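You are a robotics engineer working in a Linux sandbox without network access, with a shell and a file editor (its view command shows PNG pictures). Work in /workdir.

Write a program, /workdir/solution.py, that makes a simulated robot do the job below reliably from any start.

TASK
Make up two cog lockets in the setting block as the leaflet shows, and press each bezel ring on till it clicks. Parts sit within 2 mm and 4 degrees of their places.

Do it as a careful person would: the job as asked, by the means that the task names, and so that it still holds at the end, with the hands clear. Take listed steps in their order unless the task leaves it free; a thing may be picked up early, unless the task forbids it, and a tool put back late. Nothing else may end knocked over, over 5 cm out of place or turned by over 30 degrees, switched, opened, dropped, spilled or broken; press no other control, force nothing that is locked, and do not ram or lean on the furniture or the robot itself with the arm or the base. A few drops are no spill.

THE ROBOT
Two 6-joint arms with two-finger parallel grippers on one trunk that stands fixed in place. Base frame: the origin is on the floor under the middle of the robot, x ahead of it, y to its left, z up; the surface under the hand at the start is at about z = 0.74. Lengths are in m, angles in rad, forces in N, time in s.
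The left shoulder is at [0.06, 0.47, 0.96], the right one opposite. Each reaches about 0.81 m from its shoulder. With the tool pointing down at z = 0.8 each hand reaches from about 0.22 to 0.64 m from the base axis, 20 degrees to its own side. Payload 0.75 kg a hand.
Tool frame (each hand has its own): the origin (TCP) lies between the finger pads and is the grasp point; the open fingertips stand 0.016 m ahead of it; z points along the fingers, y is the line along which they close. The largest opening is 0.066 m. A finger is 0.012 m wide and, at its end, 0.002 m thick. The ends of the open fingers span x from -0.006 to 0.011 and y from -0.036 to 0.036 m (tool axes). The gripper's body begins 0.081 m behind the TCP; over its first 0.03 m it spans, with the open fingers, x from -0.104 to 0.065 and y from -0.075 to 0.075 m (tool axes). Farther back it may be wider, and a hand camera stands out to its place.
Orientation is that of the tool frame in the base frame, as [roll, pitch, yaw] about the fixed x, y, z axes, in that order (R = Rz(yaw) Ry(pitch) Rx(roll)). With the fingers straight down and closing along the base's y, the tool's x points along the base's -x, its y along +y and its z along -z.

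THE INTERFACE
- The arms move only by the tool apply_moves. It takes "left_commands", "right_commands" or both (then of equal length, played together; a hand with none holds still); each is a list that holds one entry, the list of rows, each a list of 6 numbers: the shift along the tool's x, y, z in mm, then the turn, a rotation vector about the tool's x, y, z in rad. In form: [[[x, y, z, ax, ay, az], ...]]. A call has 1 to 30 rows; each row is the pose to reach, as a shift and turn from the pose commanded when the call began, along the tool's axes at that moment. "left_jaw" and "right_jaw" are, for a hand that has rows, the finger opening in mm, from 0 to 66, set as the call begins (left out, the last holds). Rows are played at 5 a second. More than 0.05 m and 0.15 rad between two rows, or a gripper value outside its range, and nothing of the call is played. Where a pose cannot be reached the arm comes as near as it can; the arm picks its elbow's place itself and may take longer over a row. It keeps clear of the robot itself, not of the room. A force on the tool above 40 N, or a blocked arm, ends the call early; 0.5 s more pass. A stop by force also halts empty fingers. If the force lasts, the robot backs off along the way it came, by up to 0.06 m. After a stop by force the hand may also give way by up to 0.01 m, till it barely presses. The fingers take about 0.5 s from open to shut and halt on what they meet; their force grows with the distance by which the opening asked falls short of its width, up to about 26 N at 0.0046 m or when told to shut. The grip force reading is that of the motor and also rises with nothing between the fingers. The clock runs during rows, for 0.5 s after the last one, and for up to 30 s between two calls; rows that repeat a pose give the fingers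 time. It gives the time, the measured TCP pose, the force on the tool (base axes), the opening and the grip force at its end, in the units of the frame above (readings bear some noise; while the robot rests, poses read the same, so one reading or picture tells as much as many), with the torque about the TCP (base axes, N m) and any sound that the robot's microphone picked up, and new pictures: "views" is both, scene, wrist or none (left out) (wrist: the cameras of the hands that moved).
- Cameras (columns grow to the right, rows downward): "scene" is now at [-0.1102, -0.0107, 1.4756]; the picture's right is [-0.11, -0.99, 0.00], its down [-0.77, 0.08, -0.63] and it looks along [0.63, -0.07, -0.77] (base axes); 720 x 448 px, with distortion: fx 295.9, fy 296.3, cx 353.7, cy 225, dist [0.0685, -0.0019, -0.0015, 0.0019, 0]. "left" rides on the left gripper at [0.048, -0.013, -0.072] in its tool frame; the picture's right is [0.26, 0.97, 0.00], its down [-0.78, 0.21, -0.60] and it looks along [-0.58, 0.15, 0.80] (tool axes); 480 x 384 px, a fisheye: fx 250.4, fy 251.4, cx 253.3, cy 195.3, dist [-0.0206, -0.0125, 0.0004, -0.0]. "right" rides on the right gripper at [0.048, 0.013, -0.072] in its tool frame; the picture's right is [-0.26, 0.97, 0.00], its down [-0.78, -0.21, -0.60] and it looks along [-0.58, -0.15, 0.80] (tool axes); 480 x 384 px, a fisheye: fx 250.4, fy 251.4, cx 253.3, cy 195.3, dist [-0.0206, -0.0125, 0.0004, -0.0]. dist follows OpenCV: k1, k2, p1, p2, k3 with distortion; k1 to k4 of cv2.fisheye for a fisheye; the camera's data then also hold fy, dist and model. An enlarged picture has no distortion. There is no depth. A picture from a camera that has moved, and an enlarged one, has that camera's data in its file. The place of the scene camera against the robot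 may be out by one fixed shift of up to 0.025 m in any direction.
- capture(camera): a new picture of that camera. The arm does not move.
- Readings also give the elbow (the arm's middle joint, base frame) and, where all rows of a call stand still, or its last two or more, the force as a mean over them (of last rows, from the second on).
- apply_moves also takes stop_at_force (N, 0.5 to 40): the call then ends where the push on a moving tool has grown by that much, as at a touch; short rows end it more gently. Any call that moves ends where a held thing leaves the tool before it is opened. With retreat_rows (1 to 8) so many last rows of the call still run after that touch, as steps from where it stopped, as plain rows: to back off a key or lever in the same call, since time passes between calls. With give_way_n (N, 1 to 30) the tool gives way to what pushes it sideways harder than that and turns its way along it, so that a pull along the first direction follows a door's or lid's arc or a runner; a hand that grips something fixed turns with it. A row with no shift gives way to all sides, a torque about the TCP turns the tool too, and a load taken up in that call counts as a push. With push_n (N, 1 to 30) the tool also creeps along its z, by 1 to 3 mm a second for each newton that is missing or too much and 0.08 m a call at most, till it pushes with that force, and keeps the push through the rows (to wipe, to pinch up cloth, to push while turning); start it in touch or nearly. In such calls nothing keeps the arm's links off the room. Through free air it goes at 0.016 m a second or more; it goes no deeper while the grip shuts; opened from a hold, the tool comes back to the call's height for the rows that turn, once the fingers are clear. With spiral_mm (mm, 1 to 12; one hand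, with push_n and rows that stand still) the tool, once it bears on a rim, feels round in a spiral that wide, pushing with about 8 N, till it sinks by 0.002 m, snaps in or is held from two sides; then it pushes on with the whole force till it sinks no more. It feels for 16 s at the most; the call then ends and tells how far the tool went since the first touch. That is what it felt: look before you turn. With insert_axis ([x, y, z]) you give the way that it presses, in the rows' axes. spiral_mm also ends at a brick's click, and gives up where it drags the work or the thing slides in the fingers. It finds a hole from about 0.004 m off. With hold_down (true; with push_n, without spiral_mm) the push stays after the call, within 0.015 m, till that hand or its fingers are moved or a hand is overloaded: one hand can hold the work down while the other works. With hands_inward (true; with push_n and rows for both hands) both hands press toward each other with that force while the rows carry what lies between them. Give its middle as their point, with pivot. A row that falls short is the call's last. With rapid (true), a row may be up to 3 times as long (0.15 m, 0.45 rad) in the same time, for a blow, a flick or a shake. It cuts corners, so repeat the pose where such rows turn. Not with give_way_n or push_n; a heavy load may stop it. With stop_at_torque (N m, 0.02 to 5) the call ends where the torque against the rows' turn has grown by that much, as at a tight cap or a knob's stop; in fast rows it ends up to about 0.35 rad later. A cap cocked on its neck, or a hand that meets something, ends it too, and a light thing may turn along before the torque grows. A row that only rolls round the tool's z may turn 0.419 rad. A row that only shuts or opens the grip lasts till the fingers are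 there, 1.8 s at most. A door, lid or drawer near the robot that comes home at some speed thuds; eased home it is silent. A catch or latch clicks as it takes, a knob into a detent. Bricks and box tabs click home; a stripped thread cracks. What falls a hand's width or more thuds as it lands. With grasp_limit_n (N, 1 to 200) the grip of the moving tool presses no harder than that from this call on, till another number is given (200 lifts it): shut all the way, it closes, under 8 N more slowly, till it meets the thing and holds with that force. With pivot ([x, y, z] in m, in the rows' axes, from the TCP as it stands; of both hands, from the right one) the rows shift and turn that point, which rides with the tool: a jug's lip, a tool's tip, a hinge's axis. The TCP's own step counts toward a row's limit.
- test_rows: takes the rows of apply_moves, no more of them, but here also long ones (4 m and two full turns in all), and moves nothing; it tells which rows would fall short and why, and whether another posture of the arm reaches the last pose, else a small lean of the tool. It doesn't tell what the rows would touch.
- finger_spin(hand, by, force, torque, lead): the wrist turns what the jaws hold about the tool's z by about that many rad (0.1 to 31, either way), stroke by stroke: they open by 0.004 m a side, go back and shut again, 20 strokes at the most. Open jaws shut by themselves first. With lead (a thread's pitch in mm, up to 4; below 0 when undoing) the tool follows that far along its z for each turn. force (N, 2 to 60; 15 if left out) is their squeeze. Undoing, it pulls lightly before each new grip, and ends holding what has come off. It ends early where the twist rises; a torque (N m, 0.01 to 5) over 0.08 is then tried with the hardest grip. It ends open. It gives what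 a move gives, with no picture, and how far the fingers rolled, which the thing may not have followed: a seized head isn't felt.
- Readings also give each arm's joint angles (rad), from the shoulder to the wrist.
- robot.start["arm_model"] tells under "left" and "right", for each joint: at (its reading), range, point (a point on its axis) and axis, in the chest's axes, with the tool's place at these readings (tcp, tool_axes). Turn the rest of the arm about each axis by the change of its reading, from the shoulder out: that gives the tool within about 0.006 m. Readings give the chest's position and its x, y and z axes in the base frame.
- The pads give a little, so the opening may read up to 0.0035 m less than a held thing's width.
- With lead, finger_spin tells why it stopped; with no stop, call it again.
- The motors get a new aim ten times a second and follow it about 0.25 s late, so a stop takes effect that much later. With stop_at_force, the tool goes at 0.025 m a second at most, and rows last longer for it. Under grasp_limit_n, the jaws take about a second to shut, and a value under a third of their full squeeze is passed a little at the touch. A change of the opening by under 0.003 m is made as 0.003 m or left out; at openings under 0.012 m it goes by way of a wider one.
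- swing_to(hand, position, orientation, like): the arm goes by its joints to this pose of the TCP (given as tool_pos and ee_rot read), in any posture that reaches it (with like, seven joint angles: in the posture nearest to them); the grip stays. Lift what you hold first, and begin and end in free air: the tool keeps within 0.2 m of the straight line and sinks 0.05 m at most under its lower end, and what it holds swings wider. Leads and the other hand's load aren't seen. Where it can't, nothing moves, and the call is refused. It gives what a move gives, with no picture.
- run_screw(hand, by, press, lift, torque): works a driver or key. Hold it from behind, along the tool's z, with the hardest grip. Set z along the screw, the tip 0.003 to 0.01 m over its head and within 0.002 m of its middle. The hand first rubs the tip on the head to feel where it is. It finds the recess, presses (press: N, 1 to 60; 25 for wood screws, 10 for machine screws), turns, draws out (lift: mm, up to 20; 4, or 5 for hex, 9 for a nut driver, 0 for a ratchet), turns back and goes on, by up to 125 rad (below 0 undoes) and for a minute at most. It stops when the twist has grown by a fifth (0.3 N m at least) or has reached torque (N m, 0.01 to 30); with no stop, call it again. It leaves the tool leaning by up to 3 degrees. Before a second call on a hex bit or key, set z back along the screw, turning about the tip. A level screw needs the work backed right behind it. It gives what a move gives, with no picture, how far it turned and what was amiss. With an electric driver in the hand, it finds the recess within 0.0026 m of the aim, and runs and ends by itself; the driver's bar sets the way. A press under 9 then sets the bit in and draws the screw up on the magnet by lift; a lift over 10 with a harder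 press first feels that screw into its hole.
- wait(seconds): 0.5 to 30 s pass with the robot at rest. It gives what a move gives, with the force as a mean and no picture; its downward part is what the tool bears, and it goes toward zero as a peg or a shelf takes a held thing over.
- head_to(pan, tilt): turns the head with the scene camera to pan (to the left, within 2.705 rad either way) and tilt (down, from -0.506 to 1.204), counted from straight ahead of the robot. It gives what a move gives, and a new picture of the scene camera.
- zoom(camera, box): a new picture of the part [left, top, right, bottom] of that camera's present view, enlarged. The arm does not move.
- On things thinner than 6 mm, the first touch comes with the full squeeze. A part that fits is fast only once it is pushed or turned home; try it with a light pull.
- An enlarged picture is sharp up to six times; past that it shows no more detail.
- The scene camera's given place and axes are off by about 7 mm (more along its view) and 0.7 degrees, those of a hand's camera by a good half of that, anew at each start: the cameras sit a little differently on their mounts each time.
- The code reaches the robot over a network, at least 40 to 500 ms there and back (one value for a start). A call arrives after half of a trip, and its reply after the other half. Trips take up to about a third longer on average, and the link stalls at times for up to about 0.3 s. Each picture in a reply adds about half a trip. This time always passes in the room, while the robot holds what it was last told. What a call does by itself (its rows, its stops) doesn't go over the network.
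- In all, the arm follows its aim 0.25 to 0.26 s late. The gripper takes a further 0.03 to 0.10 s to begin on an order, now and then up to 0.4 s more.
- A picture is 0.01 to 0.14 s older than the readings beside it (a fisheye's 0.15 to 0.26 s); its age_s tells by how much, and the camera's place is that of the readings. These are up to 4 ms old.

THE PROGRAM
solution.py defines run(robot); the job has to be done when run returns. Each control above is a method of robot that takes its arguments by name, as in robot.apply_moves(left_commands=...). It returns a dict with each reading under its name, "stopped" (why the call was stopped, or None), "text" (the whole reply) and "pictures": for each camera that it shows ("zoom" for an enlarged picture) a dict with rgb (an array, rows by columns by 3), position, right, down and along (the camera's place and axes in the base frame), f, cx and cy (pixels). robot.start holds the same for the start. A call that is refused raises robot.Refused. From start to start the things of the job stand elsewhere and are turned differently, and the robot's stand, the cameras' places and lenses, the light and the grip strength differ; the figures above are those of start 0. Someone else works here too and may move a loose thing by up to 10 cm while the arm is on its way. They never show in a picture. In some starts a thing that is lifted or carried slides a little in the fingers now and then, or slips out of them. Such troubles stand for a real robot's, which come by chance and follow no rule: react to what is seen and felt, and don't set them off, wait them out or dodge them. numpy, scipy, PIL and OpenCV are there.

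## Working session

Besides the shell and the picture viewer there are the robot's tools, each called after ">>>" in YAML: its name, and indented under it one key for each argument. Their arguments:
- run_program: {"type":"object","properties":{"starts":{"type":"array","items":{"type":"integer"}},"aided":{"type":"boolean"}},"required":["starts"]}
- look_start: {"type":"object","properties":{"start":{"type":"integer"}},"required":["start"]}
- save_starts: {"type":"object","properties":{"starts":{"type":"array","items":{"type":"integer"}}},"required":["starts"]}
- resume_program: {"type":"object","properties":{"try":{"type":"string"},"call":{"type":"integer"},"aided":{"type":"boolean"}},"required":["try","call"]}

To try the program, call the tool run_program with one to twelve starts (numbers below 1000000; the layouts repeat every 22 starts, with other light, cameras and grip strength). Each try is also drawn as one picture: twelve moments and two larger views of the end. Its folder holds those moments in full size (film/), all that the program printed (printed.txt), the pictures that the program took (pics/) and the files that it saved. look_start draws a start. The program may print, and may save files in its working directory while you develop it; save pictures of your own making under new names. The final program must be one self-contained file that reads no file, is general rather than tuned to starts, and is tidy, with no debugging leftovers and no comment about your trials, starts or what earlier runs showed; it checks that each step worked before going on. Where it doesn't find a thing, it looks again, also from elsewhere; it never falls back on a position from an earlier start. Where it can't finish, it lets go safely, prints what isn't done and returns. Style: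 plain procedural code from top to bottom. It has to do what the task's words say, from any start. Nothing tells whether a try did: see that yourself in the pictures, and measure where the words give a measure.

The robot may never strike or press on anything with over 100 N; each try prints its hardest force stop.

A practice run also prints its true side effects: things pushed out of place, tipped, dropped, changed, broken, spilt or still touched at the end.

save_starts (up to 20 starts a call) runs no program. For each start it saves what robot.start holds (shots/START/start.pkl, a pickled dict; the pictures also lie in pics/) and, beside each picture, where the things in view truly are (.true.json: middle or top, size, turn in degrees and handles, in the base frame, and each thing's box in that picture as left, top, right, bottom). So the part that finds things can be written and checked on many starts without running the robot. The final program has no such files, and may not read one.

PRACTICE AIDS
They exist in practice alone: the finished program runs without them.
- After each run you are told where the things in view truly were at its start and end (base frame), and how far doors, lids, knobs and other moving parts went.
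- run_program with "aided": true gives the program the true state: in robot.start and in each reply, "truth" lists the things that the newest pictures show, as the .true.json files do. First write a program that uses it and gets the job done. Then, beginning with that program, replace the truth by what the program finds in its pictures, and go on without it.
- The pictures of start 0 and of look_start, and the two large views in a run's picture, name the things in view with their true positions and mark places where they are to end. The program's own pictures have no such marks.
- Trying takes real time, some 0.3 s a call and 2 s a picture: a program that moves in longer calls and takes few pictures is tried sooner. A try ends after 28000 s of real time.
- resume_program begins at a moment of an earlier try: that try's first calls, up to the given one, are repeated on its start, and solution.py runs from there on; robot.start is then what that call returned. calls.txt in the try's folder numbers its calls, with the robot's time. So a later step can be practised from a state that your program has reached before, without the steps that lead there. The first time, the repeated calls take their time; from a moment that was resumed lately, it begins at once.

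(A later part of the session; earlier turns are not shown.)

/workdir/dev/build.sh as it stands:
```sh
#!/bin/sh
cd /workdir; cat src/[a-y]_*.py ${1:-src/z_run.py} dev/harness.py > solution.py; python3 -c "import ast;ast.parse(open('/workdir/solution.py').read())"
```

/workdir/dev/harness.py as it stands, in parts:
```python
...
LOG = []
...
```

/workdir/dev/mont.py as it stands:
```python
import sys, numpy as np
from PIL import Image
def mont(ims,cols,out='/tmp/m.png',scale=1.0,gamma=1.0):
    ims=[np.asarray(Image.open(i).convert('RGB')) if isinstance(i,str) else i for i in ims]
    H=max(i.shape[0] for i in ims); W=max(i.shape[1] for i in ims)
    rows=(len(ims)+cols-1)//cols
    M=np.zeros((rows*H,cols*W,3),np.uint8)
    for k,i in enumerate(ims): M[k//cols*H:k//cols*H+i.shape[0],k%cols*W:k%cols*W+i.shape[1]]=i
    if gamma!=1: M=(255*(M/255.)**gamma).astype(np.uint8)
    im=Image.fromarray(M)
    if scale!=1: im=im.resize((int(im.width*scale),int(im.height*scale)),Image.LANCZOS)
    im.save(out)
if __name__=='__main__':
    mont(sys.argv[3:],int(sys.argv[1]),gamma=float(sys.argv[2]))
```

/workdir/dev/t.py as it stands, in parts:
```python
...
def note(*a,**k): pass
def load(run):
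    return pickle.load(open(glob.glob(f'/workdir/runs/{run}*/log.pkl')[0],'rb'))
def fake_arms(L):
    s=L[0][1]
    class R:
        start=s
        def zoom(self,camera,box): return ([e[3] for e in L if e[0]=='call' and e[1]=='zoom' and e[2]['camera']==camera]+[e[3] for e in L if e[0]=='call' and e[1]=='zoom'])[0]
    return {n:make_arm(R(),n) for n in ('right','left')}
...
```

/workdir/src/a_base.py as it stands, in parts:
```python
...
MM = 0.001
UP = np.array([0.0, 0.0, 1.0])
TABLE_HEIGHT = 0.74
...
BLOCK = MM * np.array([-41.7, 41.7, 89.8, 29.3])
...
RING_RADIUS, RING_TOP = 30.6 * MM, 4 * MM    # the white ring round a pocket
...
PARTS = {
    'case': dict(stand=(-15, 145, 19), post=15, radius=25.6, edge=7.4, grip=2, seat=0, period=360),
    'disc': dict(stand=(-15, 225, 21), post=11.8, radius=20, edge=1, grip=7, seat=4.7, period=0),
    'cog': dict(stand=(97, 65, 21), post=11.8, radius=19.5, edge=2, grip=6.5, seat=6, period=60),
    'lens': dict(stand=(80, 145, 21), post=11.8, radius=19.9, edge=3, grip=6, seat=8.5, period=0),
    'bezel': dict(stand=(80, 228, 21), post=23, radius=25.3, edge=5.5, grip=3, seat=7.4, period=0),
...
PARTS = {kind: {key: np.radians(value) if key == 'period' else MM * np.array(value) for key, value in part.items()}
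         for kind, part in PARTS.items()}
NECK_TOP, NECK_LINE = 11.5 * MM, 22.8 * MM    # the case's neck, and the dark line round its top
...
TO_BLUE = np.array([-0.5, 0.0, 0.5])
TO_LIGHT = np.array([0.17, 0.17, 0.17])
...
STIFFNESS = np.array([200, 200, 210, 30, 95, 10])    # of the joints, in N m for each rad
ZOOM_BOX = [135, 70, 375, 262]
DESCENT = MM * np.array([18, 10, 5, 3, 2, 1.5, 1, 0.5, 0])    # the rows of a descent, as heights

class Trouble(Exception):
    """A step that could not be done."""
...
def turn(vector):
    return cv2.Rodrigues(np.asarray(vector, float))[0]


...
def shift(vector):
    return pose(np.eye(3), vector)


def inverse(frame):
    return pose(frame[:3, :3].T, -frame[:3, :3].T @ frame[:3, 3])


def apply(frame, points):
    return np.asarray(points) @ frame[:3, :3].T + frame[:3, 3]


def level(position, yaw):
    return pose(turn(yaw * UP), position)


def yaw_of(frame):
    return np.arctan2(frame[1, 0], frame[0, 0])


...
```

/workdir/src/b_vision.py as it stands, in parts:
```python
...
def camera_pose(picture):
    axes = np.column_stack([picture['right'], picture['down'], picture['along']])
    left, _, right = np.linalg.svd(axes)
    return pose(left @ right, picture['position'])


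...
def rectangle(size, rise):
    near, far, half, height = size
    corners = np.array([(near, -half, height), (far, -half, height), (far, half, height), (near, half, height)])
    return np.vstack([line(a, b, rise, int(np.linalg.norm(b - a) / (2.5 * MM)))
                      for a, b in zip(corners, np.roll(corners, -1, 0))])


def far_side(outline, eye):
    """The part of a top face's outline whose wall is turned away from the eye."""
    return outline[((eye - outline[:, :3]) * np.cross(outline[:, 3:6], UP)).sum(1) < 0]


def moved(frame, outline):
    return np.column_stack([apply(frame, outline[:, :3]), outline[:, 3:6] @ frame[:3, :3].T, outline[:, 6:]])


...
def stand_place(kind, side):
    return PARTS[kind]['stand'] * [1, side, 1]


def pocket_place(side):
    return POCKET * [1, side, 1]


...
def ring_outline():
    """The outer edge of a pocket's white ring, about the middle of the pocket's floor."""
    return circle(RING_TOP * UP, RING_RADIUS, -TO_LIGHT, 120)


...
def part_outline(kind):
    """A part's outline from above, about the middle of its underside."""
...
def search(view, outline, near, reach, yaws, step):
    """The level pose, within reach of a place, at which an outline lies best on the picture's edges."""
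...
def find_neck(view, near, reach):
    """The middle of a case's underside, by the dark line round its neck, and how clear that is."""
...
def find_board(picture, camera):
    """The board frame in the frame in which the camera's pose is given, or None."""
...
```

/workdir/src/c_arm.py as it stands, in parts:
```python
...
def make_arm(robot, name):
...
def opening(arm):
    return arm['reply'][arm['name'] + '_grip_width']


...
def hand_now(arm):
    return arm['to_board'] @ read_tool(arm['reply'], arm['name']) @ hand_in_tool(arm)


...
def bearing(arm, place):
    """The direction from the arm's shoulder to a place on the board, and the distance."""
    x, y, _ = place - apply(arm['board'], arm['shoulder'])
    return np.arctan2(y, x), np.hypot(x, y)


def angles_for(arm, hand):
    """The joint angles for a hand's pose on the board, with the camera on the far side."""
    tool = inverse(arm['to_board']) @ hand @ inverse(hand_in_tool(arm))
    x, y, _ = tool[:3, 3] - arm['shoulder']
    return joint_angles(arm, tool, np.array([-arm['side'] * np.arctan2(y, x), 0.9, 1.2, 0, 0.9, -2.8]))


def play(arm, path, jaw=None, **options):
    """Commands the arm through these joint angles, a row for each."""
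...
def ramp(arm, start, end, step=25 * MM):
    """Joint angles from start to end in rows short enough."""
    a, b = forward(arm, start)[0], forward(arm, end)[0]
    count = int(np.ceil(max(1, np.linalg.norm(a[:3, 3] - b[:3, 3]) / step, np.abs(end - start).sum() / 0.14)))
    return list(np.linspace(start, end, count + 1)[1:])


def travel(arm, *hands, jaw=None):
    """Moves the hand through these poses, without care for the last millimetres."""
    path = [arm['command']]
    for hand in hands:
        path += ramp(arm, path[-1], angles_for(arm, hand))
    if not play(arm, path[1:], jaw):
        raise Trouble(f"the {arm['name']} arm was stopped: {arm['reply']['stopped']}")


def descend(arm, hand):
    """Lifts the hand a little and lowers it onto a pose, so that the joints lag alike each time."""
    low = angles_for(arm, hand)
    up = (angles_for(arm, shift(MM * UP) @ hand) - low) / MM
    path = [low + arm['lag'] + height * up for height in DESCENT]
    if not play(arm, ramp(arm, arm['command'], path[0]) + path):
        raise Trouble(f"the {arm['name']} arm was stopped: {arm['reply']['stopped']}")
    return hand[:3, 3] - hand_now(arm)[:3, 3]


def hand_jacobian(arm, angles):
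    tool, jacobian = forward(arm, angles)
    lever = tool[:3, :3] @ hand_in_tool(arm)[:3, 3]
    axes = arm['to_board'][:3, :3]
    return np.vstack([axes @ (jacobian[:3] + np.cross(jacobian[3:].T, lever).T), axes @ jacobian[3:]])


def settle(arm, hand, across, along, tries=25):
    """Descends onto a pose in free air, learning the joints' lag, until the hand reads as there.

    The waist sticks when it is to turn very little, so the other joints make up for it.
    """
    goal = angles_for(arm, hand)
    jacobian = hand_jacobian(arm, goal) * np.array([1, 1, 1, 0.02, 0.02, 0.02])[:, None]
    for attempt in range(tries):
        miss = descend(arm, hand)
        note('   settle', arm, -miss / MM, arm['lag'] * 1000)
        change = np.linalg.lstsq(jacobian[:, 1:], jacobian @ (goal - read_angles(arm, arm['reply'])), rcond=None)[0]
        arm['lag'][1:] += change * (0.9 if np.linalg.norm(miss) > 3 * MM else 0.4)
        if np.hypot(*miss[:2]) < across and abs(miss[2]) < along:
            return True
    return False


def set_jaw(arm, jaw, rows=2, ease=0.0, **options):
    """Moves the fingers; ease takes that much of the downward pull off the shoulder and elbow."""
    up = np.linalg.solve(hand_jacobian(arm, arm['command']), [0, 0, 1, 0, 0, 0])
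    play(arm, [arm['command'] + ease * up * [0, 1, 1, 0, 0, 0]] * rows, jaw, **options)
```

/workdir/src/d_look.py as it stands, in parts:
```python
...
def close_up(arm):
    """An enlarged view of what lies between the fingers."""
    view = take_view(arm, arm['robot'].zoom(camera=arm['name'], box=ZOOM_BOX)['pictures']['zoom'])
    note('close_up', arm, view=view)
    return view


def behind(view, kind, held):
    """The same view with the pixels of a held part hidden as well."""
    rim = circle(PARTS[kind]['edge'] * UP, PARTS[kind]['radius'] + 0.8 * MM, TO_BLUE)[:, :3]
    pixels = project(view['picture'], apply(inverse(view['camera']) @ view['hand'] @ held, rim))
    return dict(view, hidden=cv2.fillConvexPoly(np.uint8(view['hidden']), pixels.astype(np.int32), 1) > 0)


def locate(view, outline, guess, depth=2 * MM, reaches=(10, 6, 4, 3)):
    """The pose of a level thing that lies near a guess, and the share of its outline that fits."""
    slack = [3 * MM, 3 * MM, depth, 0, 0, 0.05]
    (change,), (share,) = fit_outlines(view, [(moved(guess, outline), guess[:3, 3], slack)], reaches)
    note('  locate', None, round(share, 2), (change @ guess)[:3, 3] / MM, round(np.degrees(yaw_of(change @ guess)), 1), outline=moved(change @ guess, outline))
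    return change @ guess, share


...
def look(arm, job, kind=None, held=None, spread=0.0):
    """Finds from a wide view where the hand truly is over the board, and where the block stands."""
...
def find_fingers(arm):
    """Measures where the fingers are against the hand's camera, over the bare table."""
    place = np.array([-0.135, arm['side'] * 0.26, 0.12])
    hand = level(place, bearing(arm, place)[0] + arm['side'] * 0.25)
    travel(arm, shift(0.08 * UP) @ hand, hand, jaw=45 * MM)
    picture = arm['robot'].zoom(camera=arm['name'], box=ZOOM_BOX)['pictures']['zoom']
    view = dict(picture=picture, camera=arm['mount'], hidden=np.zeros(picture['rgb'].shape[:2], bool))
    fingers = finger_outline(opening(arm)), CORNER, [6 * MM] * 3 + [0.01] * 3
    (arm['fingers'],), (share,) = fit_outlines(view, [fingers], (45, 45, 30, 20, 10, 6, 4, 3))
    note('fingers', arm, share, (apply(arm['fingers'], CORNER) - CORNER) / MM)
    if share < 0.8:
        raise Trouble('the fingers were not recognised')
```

View /tmp/m.png

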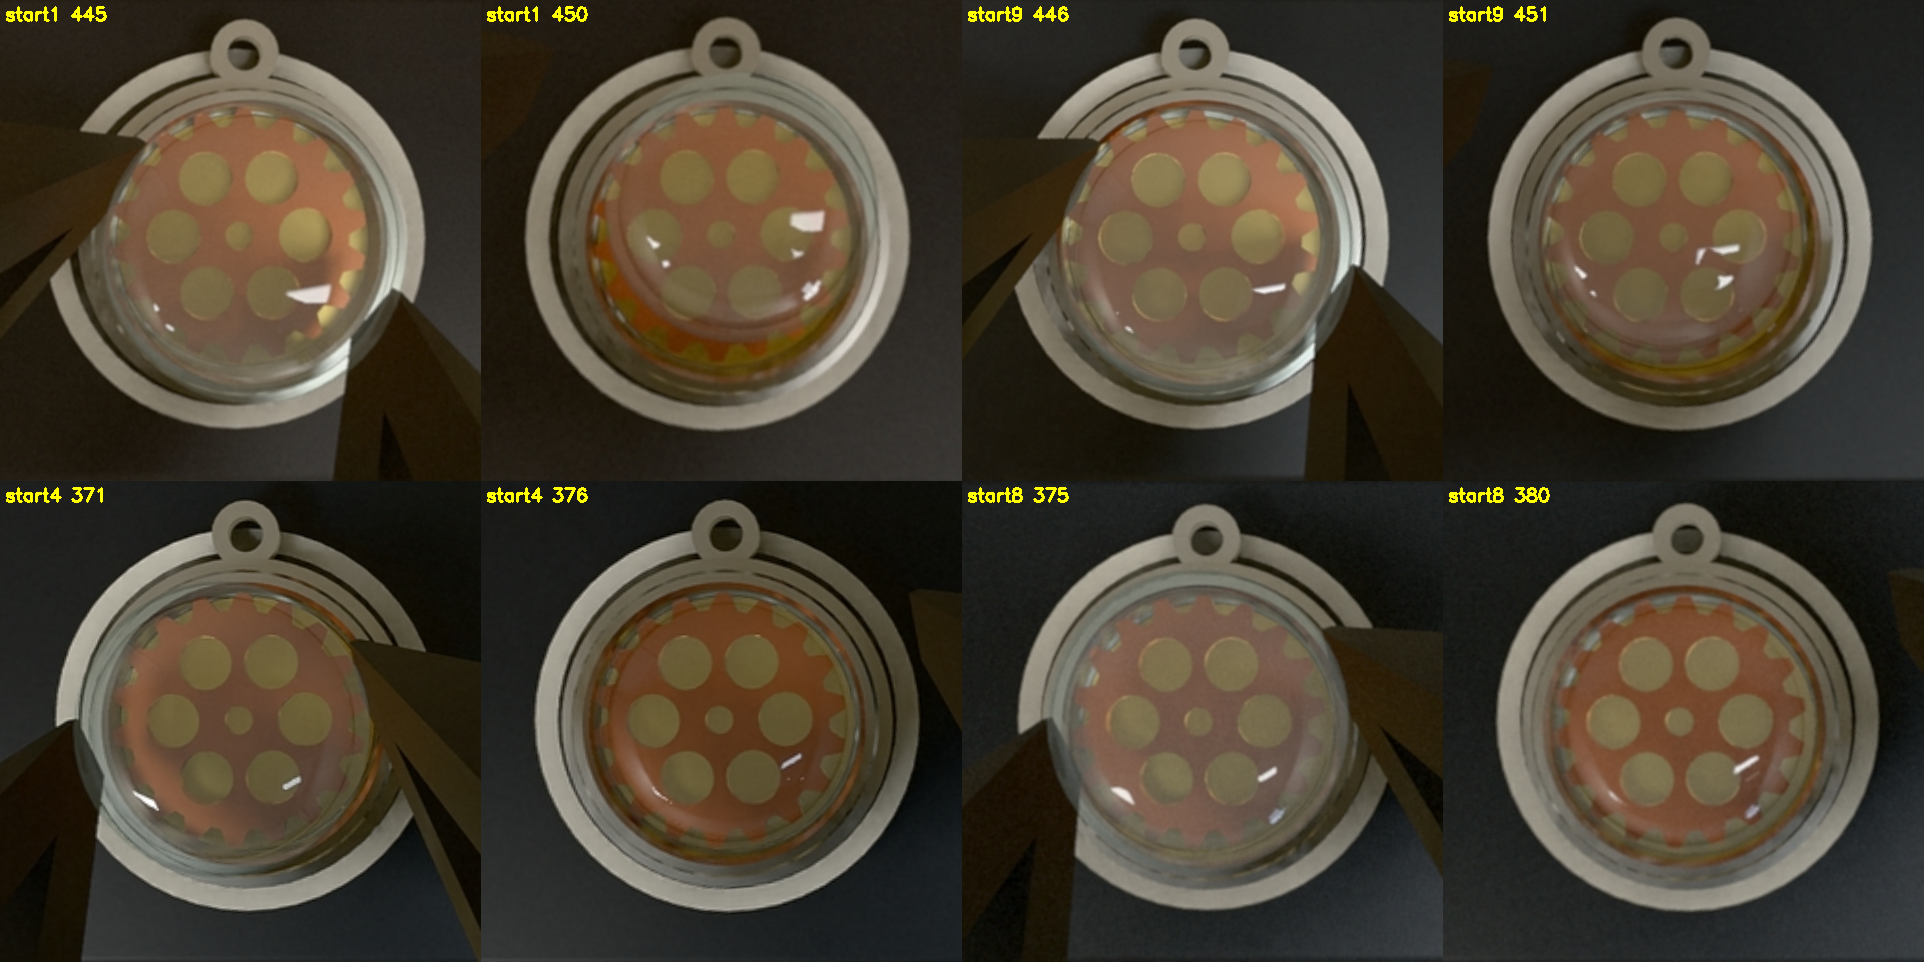

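```bash
cd /workdir; cp -r src dev/src_023; python3 - <<'E'
import re
p='src/c_arm.py'; s=open(p).read()
s=s.replace('''def travel(arm, *hands, jaw=None):
    """Moves the hand through these poses, without care for the last millimetres."""
    path = [arm['command']]
    for hand in hands:
        path += ramp(arm, path[-1], angles_for(arm, hand))
    if not play(arm, path[1:], jaw):
        raise Trouble(f"the {arm['name']} arm was stopped: {arm['reply']['stopped']}")
''','''def go(arm, path, jaw=None):
    """Moves the arm from where it is through these joint angles, which must not end in a stop."""
    if not play(arm, ramp(arm, arm['command'], path[0]) + path[1:], jaw):
        raise Trouble(f"the {arm['name']} arm was stopped: {arm['reply']['stopped']}")


def travel(arm, hand, jaw=None):
    """Moves the hand to a pose; friction may leave it some 0.02 m higher or lower."""
    go(arm, [angles_for(arm, hand) + arm['lag']], jaw)


def upward(arm, angles):
    """How the joints turn for each metre that the hand rises."""
    return np.linalg.solve(hand_jacobian(arm, angles), [0, 0, 1, 0, 0, 0])


def rise(arm, height=CLEAR):
    """Lifts the hand until it reads as at least this high over the table."""
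    for slack in (20 * MM, 5 * MM, 5 * MM, 5 * MM):
        short = height - hand_now(arm)[2, 3]
        if short > 0:
            go(arm, [arm['command'] + (short + slack) * upward(arm, arm['command'])])
''')
s=s.replace('''    up = (angles_for(arm, shift(MM * UP) @ hand) - low) / MM
    path = [low + arm['lag'] + height * up for height in DESCENT]
    if not play(arm, ramp(arm, arm['command'], path[0]) + path):
        raise Trouble(f"the {arm['name']} arm was stopped: {arm['reply']['stopped']}")
''','''    go(arm, [low + arm['lag'] + height * upward(arm, low) for height in DESCENT])
''')
s=s.replace('''    up = np.linalg.solve(hand_jacobian(arm, arm['command']), [0, 0, 1, 0, 0, 0])
    play(arm, [arm['command'] + ease * up * [0, 1, 1, 0, 0, 0]] * rows, jaw, **options)''','''    play(arm, [arm['command'] + ease * upward(arm, arm['command']) * [0, 1, 1, 0, 0, 0]] * rows, jaw, **options)''')
s=s.replace("else 0.4)","else 0.35)")
open(p,'w').write(s)
p='src/a_base.py'; s=open(p).read()
s=s.replace("DESCENT = MM * np.array([18, 10,","CLEAR, CRUISE = 53 * MM, 74 * MM    # a height over all that is on the board, and the command that keeps it\nDESCENT = MM * np.array([18, 18, 10,")
open(p,'w').write(s)
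p='src/d_look.py'; s=open(p).read()
s=s.replace("    travel(arm, shift(0.08 * UP) @ hand, hand, jaw=45 * MM)\n","    travel(arm, shift(0.08 * UP) @ hand, jaw=45 * MM)\n    travel(arm, hand)\n")
open(p,'w').write(s)
E
cat > dev/y2.py <<'E'
# ---------------------------------------------------------------- the job

def hand_for(place, held, heading):
    """The hand's pose that puts a point, given in the hand's frame, at a place."""
    return level(place - turn(heading * UP) @ held, heading)


def cruising(hand):
    return shift((CRUISE - hand[2, 3]) * UP) @ hand


def heading_at(arm, place):
    """The heading that suits the wrist at a place."""
    return bearing(arm, place)[0] + arm['side'] * 0.2


def park(arm):
    """Raises the hand and puts it aside, ahead of its shoulder."""
    aside = apply(arm['board'], arm['shoulder'] * [1, 1, 0] + [0.42, -arm['side'] * 0.04, TABLE_HEIGHT + 0.17])
    rise(arm, 80 * MM)
    travel(arm, level(aside, heading_at(arm, aside)))
    arm['parked'] = True


def headings_for(arm, places, twist):
    """The hand's headings at these places; with a twist, the second is that far from the first."""
    headings = np.array([heading_at(arm, place) for place in places])
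    if twist is None:
        return headings
    return arm['side'] * max(arm['side'] * (headings - [0, twist])) + np.array([0, twist])


def awkwardness(arm, lean, places, twist):
    """How near an arm comes to a straight elbow or wrist, at which it moves less steadily."""
    try:
        hands = map(level, places, headings_for(arm, places, twist))
        angles = np.array([angles_for(dict(arm, lean=lean), hand) for hand in hands])
    except Trouble:
        return np.inf
    return max(0, 1.2 - angles[:, 2].min()) + 0.4 * max(0, np.abs(angles[:, 3]).max() - 0.6) + 0.4 * lean


def choose_arm(arms, places, twist=None, most=0.63):
    """The arm and lean that best reach these places, and the headings; the other arm is put aside."""
    choices = [(arm, lean) for arm in arms for lean in np.arange(0.35, most + 0.01, 0.04)]
    arm, lean = min(choices, key=lambda choice: awkwardness(*choice, places, twist))
    for other in arms:
        if other is not arm and not other['parked']:
            park(other)
    rise(arm)
    arm['parked'], arm['lean'] = False, lean
    return arm, headings_for(arm, places, twist)


def find_part(view, kind, near, reach, step=0.5 * MM):
    period, outline = PARTS[kind]['period'], part_outline(kind)
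    guess, score = search(view, outline, near, reach, np.arange(-period / 2, period / 2 + 0.01, 0.06), step)
    note('  search', None, round(score, 2), guess[:3, 3] / MM)
    return locate(view, outline, guess, depth=1 * MM)


def let_go(arm):
    """Opens the fingers at the start of a slow lift, while friction still holds the joints."""
    play(arm, [arm['command'] - [0, 0.045, 0.012, 0, 0, 0]], 66 * MM, stop_at_force=40)


def fetch(arm, job, kind, side, heading):
    """Picks a part up, and tells how it lies in the hand."""
    part, outline = PARTS[kind], part_outline(kind)
    grip = np.array([1 * MM, 0, part['grip']])
    place = stand_place(kind, side)
    travel(arm, cruising(hand_for(place, grip, heading)), jaw=2 * part['radius'] + 13 * MM)
    look(arm, job)
    settle(arm, shift(22 * MM * UP) @ hand_for(place, grip, heading), 2.5 * MM, 3 * MM)
    look(arm, job)
    found, share = find_part(close_up(arm), kind, place, 15 * MM)
    if share < 0.6:
        raise Trouble(f'the {kind} was not found')
    settle(arm, hand_for(found[:3, 3], grip, heading), 1.2 * MM, 1.2 * MM)
    set_jaw(arm, 0, 6, ease=6 * MM, grasp_limit_n=6)
    job['taken'].add((kind, side))
    view = close_up(arm)
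    centred = apply(view['hand'], apply(inverse(view['hand']), found[:3, 3]) * [1, 0, 1])
    found, share = locate(view, outline, level(centred, yaw_of(found)))
    held = inverse(view['hand']) @ found
    note('lifted', arm, held[:3, 3] / MM, round(np.degrees(yaw_of(held) + heading), 1), round(share, 2), round(opening(arm) / MM, 1))
    if share < 0.6 or opening(arm) < 2 * part['radius'] - 4 * MM:
        raise Trouble(f'the {kind} is not in the hand')
    rise(arm)
    return held


def find_pocket(view, job, side):
    eye = apply(inverse(job['block']), view['camera'][:3, 3])
    edges = moved(shift(-pocket_place(side)), far_side(rectangle(BLOCK, TO_BLUE + TO_LIGHT), eye))
    return locate(view, np.vstack([ring_outline(), edges]), job['block'] @ shift(pocket_place(side)), reaches=(14, 8, 6, 4, 3))


def put(arm, job, kind, side, held, heading):
    """Holds a part just over its seat and lets it go."""
    part = PARTS[kind]
    rim = RING_TOP if kind == 'case' else NECK_TOP

    def above(seat, height):
        turned = yaw_of(job['block']) - yaw_of(held) if part['period'] else heading
        return hand_for(seat + (rim + 3.5 * MM + max(0, held[2, 3]) + height) * UP, held[:3, 3], turned)

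    travel(arm, cruising(above(apply(job['block'], pocket_place(side)), 0)))
    look(arm, job, kind, held)
    settle(arm, above(apply(job['block'], pocket_place(side)), 6 * MM), 2.5 * MM, 2.5 * MM)
    look(arm, job, kind, held)
    for across in np.linspace(0.5, 0.9, 9) * MM:
        view = close_up(arm)
        if kind in ('disc', 'cog', 'bezel'):
            found, share = locate(view, part_outline(kind), view['hand'] @ held, reaches=(14, 8, 6, 4, 3))
            note('  held', arm, ((inverse(view['hand']) @ found) - held)[:3, 3] / MM, round(share, 2))
            if share > 0.6:
                held = inverse(view['hand']) @ found
        pocket, share = find_pocket(behind(view, kind, held), job, side)
        if share < 0.5:
            raise Trouble('the pocket was not recognised')
        seat = pocket[:3, 3] + job['necks'][side]
        miss = above(seat, 0)[:3, 3] - view['hand'][:3, 3]
        miss[:2] = seat[:2] - (view['hand'] @ held)[:2, 3]
        note('over', arm, -miss / MM, round(np.degrees(yaw_of(view['hand'] @ held) - yaw_of(pocket)), 1), held=held)
        if np.hypot(*miss[:2]) < across and abs(miss[2]) < 2 * MM:
            break
        settle(arm, above(seat, 0), across - 0.05 * MM, 1.6 * MM)
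    let_go(arm)
    view = close_up(arm)
    pocket, share = find_pocket(view, job, side)
    if kind != 'bezel':
        neck, clear = find_neck(view, pocket[:3, 3], 2.5 * MM)
        job['necks'][side] = neck - pocket[:3, 3]
        note('released', arm, round(clear, 2), job['necks'][side] / MM, truth(arm, kind, side))
    else:
        found, share = locate(view, part_outline(kind), shift(job['necks'][side] + 9.5 * MM * UP) @ pocket)
        note('released', arm, round(share, 2), (found - pocket)[:3, 3] / MM, truth(arm, kind, side))
    return pocket[:3, 3] + job['necks'][side]


def press(arm, job, side, heading):
    """Presses a bezel straight down with both fingertips until it clicks."""
    name = arm['name']
    travel(arm, cruising(level(apply(job['block'], pocket_place(side)), heading)))
    look(arm, job)
    settle(arm, level(apply(job['block'], pocket_place(side)) + 25 * MM * UP, heading), 3 * MM, 3 * MM)
    look(arm, job)
    seat = find_pocket(close_up(arm), job, side)[0][:3, 3] + job['necks'][side]
    set_jaw(arm, 42 * MM, grasp_limit_n=200)
    settle(arm, level(seat + 19.5 * MM * UP, heading), 0.8 * MM, 1.2 * MM)
    jacobian = hand_jacobian(arm, arm['command'])
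    path = [arm['command'], arm['command'] - (hand_now(arm)[2, 3] - seat[2] - 14 * MM) * upward(arm, arm['command'])]
    play(arm, ramp(arm, *path, 1.5 * MM) + [path[-1]] * 3)
    for force in (10, 15, 20, 24, 28, 32, 35, 35):
        felt = arm['to_board'][:3, :3] @ arm['reply'][name + '_mean force']
        note('push', arm, force, felt, (hand_now(arm)[:3, 3] - seat) / MM, arm['reply'].get('heard'))
        if arm['reply'].get('heard'):
            break
        path.append(path[-1] + jacobian[:3].T @ ((felt - force * UP) * [0.25, 0.25, 0.9]) / STIFFNESS)
        if not play(arm, ramp(arm, *path[-2:], 2 * MM) + [path[-1]] * 3):
            note('push stopped', arm, arm['reply']['stopped'], arm['reply'].get('heard'))
            path = [arm['command']]
            break
    play(arm, path[::-1])
    rise(arm)
    set_jaw(arm, 66 * MM)
    close_up(arm)
    note('pressed', arm, truth(arm, 'bezel', side), truth(arm, 'case', side), truth(arm, 'cog', side))


def truth(arm, kind, side):
    T = [e[3]['truth'] for e in LOG if e[0] == 'call' and e[3].get('truth')]
    if not T: return None
    B = [t for tt in [LOG[0][1]['truth']] + T for t in tt if t['name'] == 'setting block'][-1]
    R = turn(np.radians(B['yaw'] + 90) * UP)
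    c = np.array(B['centre']) + R @ [0, side * 0.045, 0]
    word = {'case': 'locket case', 'disc': 'brass disc', 'cog': 'copper cog', 'lens': 'domed lens', 'bezel': 'bezel ring'}[kind]
    C = sorted([t for t in T[-1] if word in t['name']], key=lambda t: np.hypot(*(t['centre'] - c)[:2]))
    return C and (kind, np.round((C[0]['centre'] - c * [1, 1, 0] - 0.771 * UP) @ R / MM).astype(int).tolist(), C[0]['yaw'] - B['yaw'], C[0]['tilt'])


def run(robot):
    arms = [make_arm(robot, name) for name in ('right', 'left')]
    scene = robot.start['pictures']['scene']
    board = find_board(scene, camera_pose(scene))
    job = dict(taken=set(), block=np.eye(4), necks={1: np.zeros(3), -1: np.zeros(3)})
    for arm in arms:
        arm['board'] = arm['to_board'] = inverse(board)
        find_fingers(arm)
        arm['lean'] = 0.45
        place = np.array([-0.03, arm['side'] * 0.24, 0.16])
        travel(arm, level(place, heading_at(arm, place)))
        look(arm, job, spread=0.06)
        arm['board'] = arm['to_board']
        arm['parked'] = False
    for kind, part in PARTS.items():
        for side in (-1, 1):
            pocket = apply(job['block'], pocket_place(side))
            arm, headings = choose_arm(arms, [stand_place(kind, side), pocket + 15 * MM * UP], yaw_of(job['block']) if part['period'] else None, 0.51 if kind == 'cog' else 0.63)
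            note('PART', arm, kind, side, headings, round(arm['lean'], 2), arm['reply']['time_s'])
            try:
                held = fetch(arm, job, kind, side, headings[0])
                put(arm, job, kind, side, held, headings[1])
                if kind == 'bezel':
                    rise(arm)
                    arm, headings = choose_arm(arms, [pocket])
                    press(arm, job, side, headings[0])
            except Trouble as trouble:
                note('TROUBLE', arm, str(trouble)[:90], hand_now(arm)[:3, 3] / MM)
                set_jaw(arm, 66 * MM)
                rise(arm, 90 * MM)
                close_up(arm)
                look(arm, job)
                note('  fell', arm, truth(arm, kind, side))
            rise(arm)
    for arm in arms:
        park(arm)
E
sh dev/build.sh dev/y2.py; cat > dev/t33.py <<'E'
exec(open('/workdir/dev/t.py').read()); exec(open('/workdir/dev/y2.py').read())
L=load('023_start0'); A=fake_arms(L)
for bx,by in((.482,-.1),(.482,-.05),(.482,0),(.52,-.1),(.43,-.1)):
  arms=list(A.values()); s=''
  for a in arms: a['board']=a['to_board']=shift([-bx,-by,-.74])
  t=time.time()
  for kind,part in PARTS.items():
    for side in(-1,1):
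        places=[stand_place(kind,side),pocket_place(side)+15*MM*UP]; tw=0 if part['period'] else None
        ch=[(a,l) for a in arms for l in np.arange(.35,(.51 if kind=='cog' else .63)+.01,.04)]
        a,l=min(ch,key=lambda c:awkwardness(*c,places,tw))
        try:
            q=np.array([angles_for(dict(a,lean=l),level(p,h)) for p,h in zip(places,headings_for(a,places,tw))])
            s+=f" {kind}{side}:{a['name'][0]} {l:.2f} e{q[:,2].min():.2f} w{abs(q[:,3]).max():.1f}"
        except Trouble: s+=f' {kind}{side}:NO'
  print(bx,by,s,round(time.time()-t,1))
E
python3 dev/t33.py
```

```text
0.482 -0.1  case-1:r 0.35 e1.59 w0.2 case1:r 0.63 e1.15 w0.5 disc-1:r 0.35 e1.60 w0.3 disc1:l 0.55 e0.94 w0.6 cog-1:r 0.35 e1.21 w0.2 cog1:r 0.51 e0.84 w0.3 lens-1:r 0.35 e1.52 w0.1 lens1:l 0.63 e1.06 w0.3 bezel-1:r 0.35 e1.60 w0.2 bezel1:l 0.63 e1.06 w0.5 1.6
0.482 -0.05  case-1:r 0.35 e1.42 w0.2 case1:l 0.55 e1.21 w0.5 disc-1:r 0.35 e1.43 w0.2 disc1:l 0.51 e1.18 w0.6 cog-1:r 0.51 e1.23 w0.4 cog1:l 0.51 e0.68 w0.3 lens-1:r 0.35 e1.39 w0.1 lens1:l 0.55 e1.23 w0.3 bezel-1:r 0.35 e1.43 w0.2 bezel1:l 0.55 e1.23 w0.4 1.7
0.482 0  case-1:r 0.35 e1.21 w0.2 case1:l 0.35 e1.20 w0.2 disc-1:r 0.35 e1.22 w0.2 disc1:l 0.35 e1.22 w0.2 cog-1:r 0.51 e1.01 w0.4 cog1:l 0.51 e1.01 w0.4 lens-1:r 0.35 e1.22 w0.1 lens1:l 0.35 e1.22 w0.1 bezel-1:r 0.35 e1.22 w0.1 bezel1:l 0.35 e1.22 w0.1 1.8
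0.52 -0.1  case-1:r 0.35 e1.42 w0.2 case1:r 0.63 e0.96 w0.4 disc-1:r 0.35 e1.44 w0.2 disc1:l 0.59 e0.76 w0.6 cog-1:r 0.51 e1.19 w0.4 cog1:r 0.51 e0.33 w0.3 lens-1:r 0.35 e1.32 w0.1 lens1:l 0.63 e0.84 w0.3 bezel-1:r 0.35 e1.44 w0.1 bezel1:l 0.63 e0.84 w0.4 2.0
0.43 -0.1  case-1:r 0.35 e1.78 w0.3 case1:r 0.51 e1.23 w0.3 disc-1:r 0.35 e1.80 w0.4 disc1:l 0.51 e1.13 w0.6 cog-1:r 0.35 e1.48 w0.3 cog1:r 0.51 e1.17 w0.4 lens-1:r 0.35 e1.75 w0.2 lens1:l 0.55 e1.19 w0.3 bezel-1:r 0.35 e1.80 w0.2 bezel1:l 0.55 e1.19 w0.4 1.4
```

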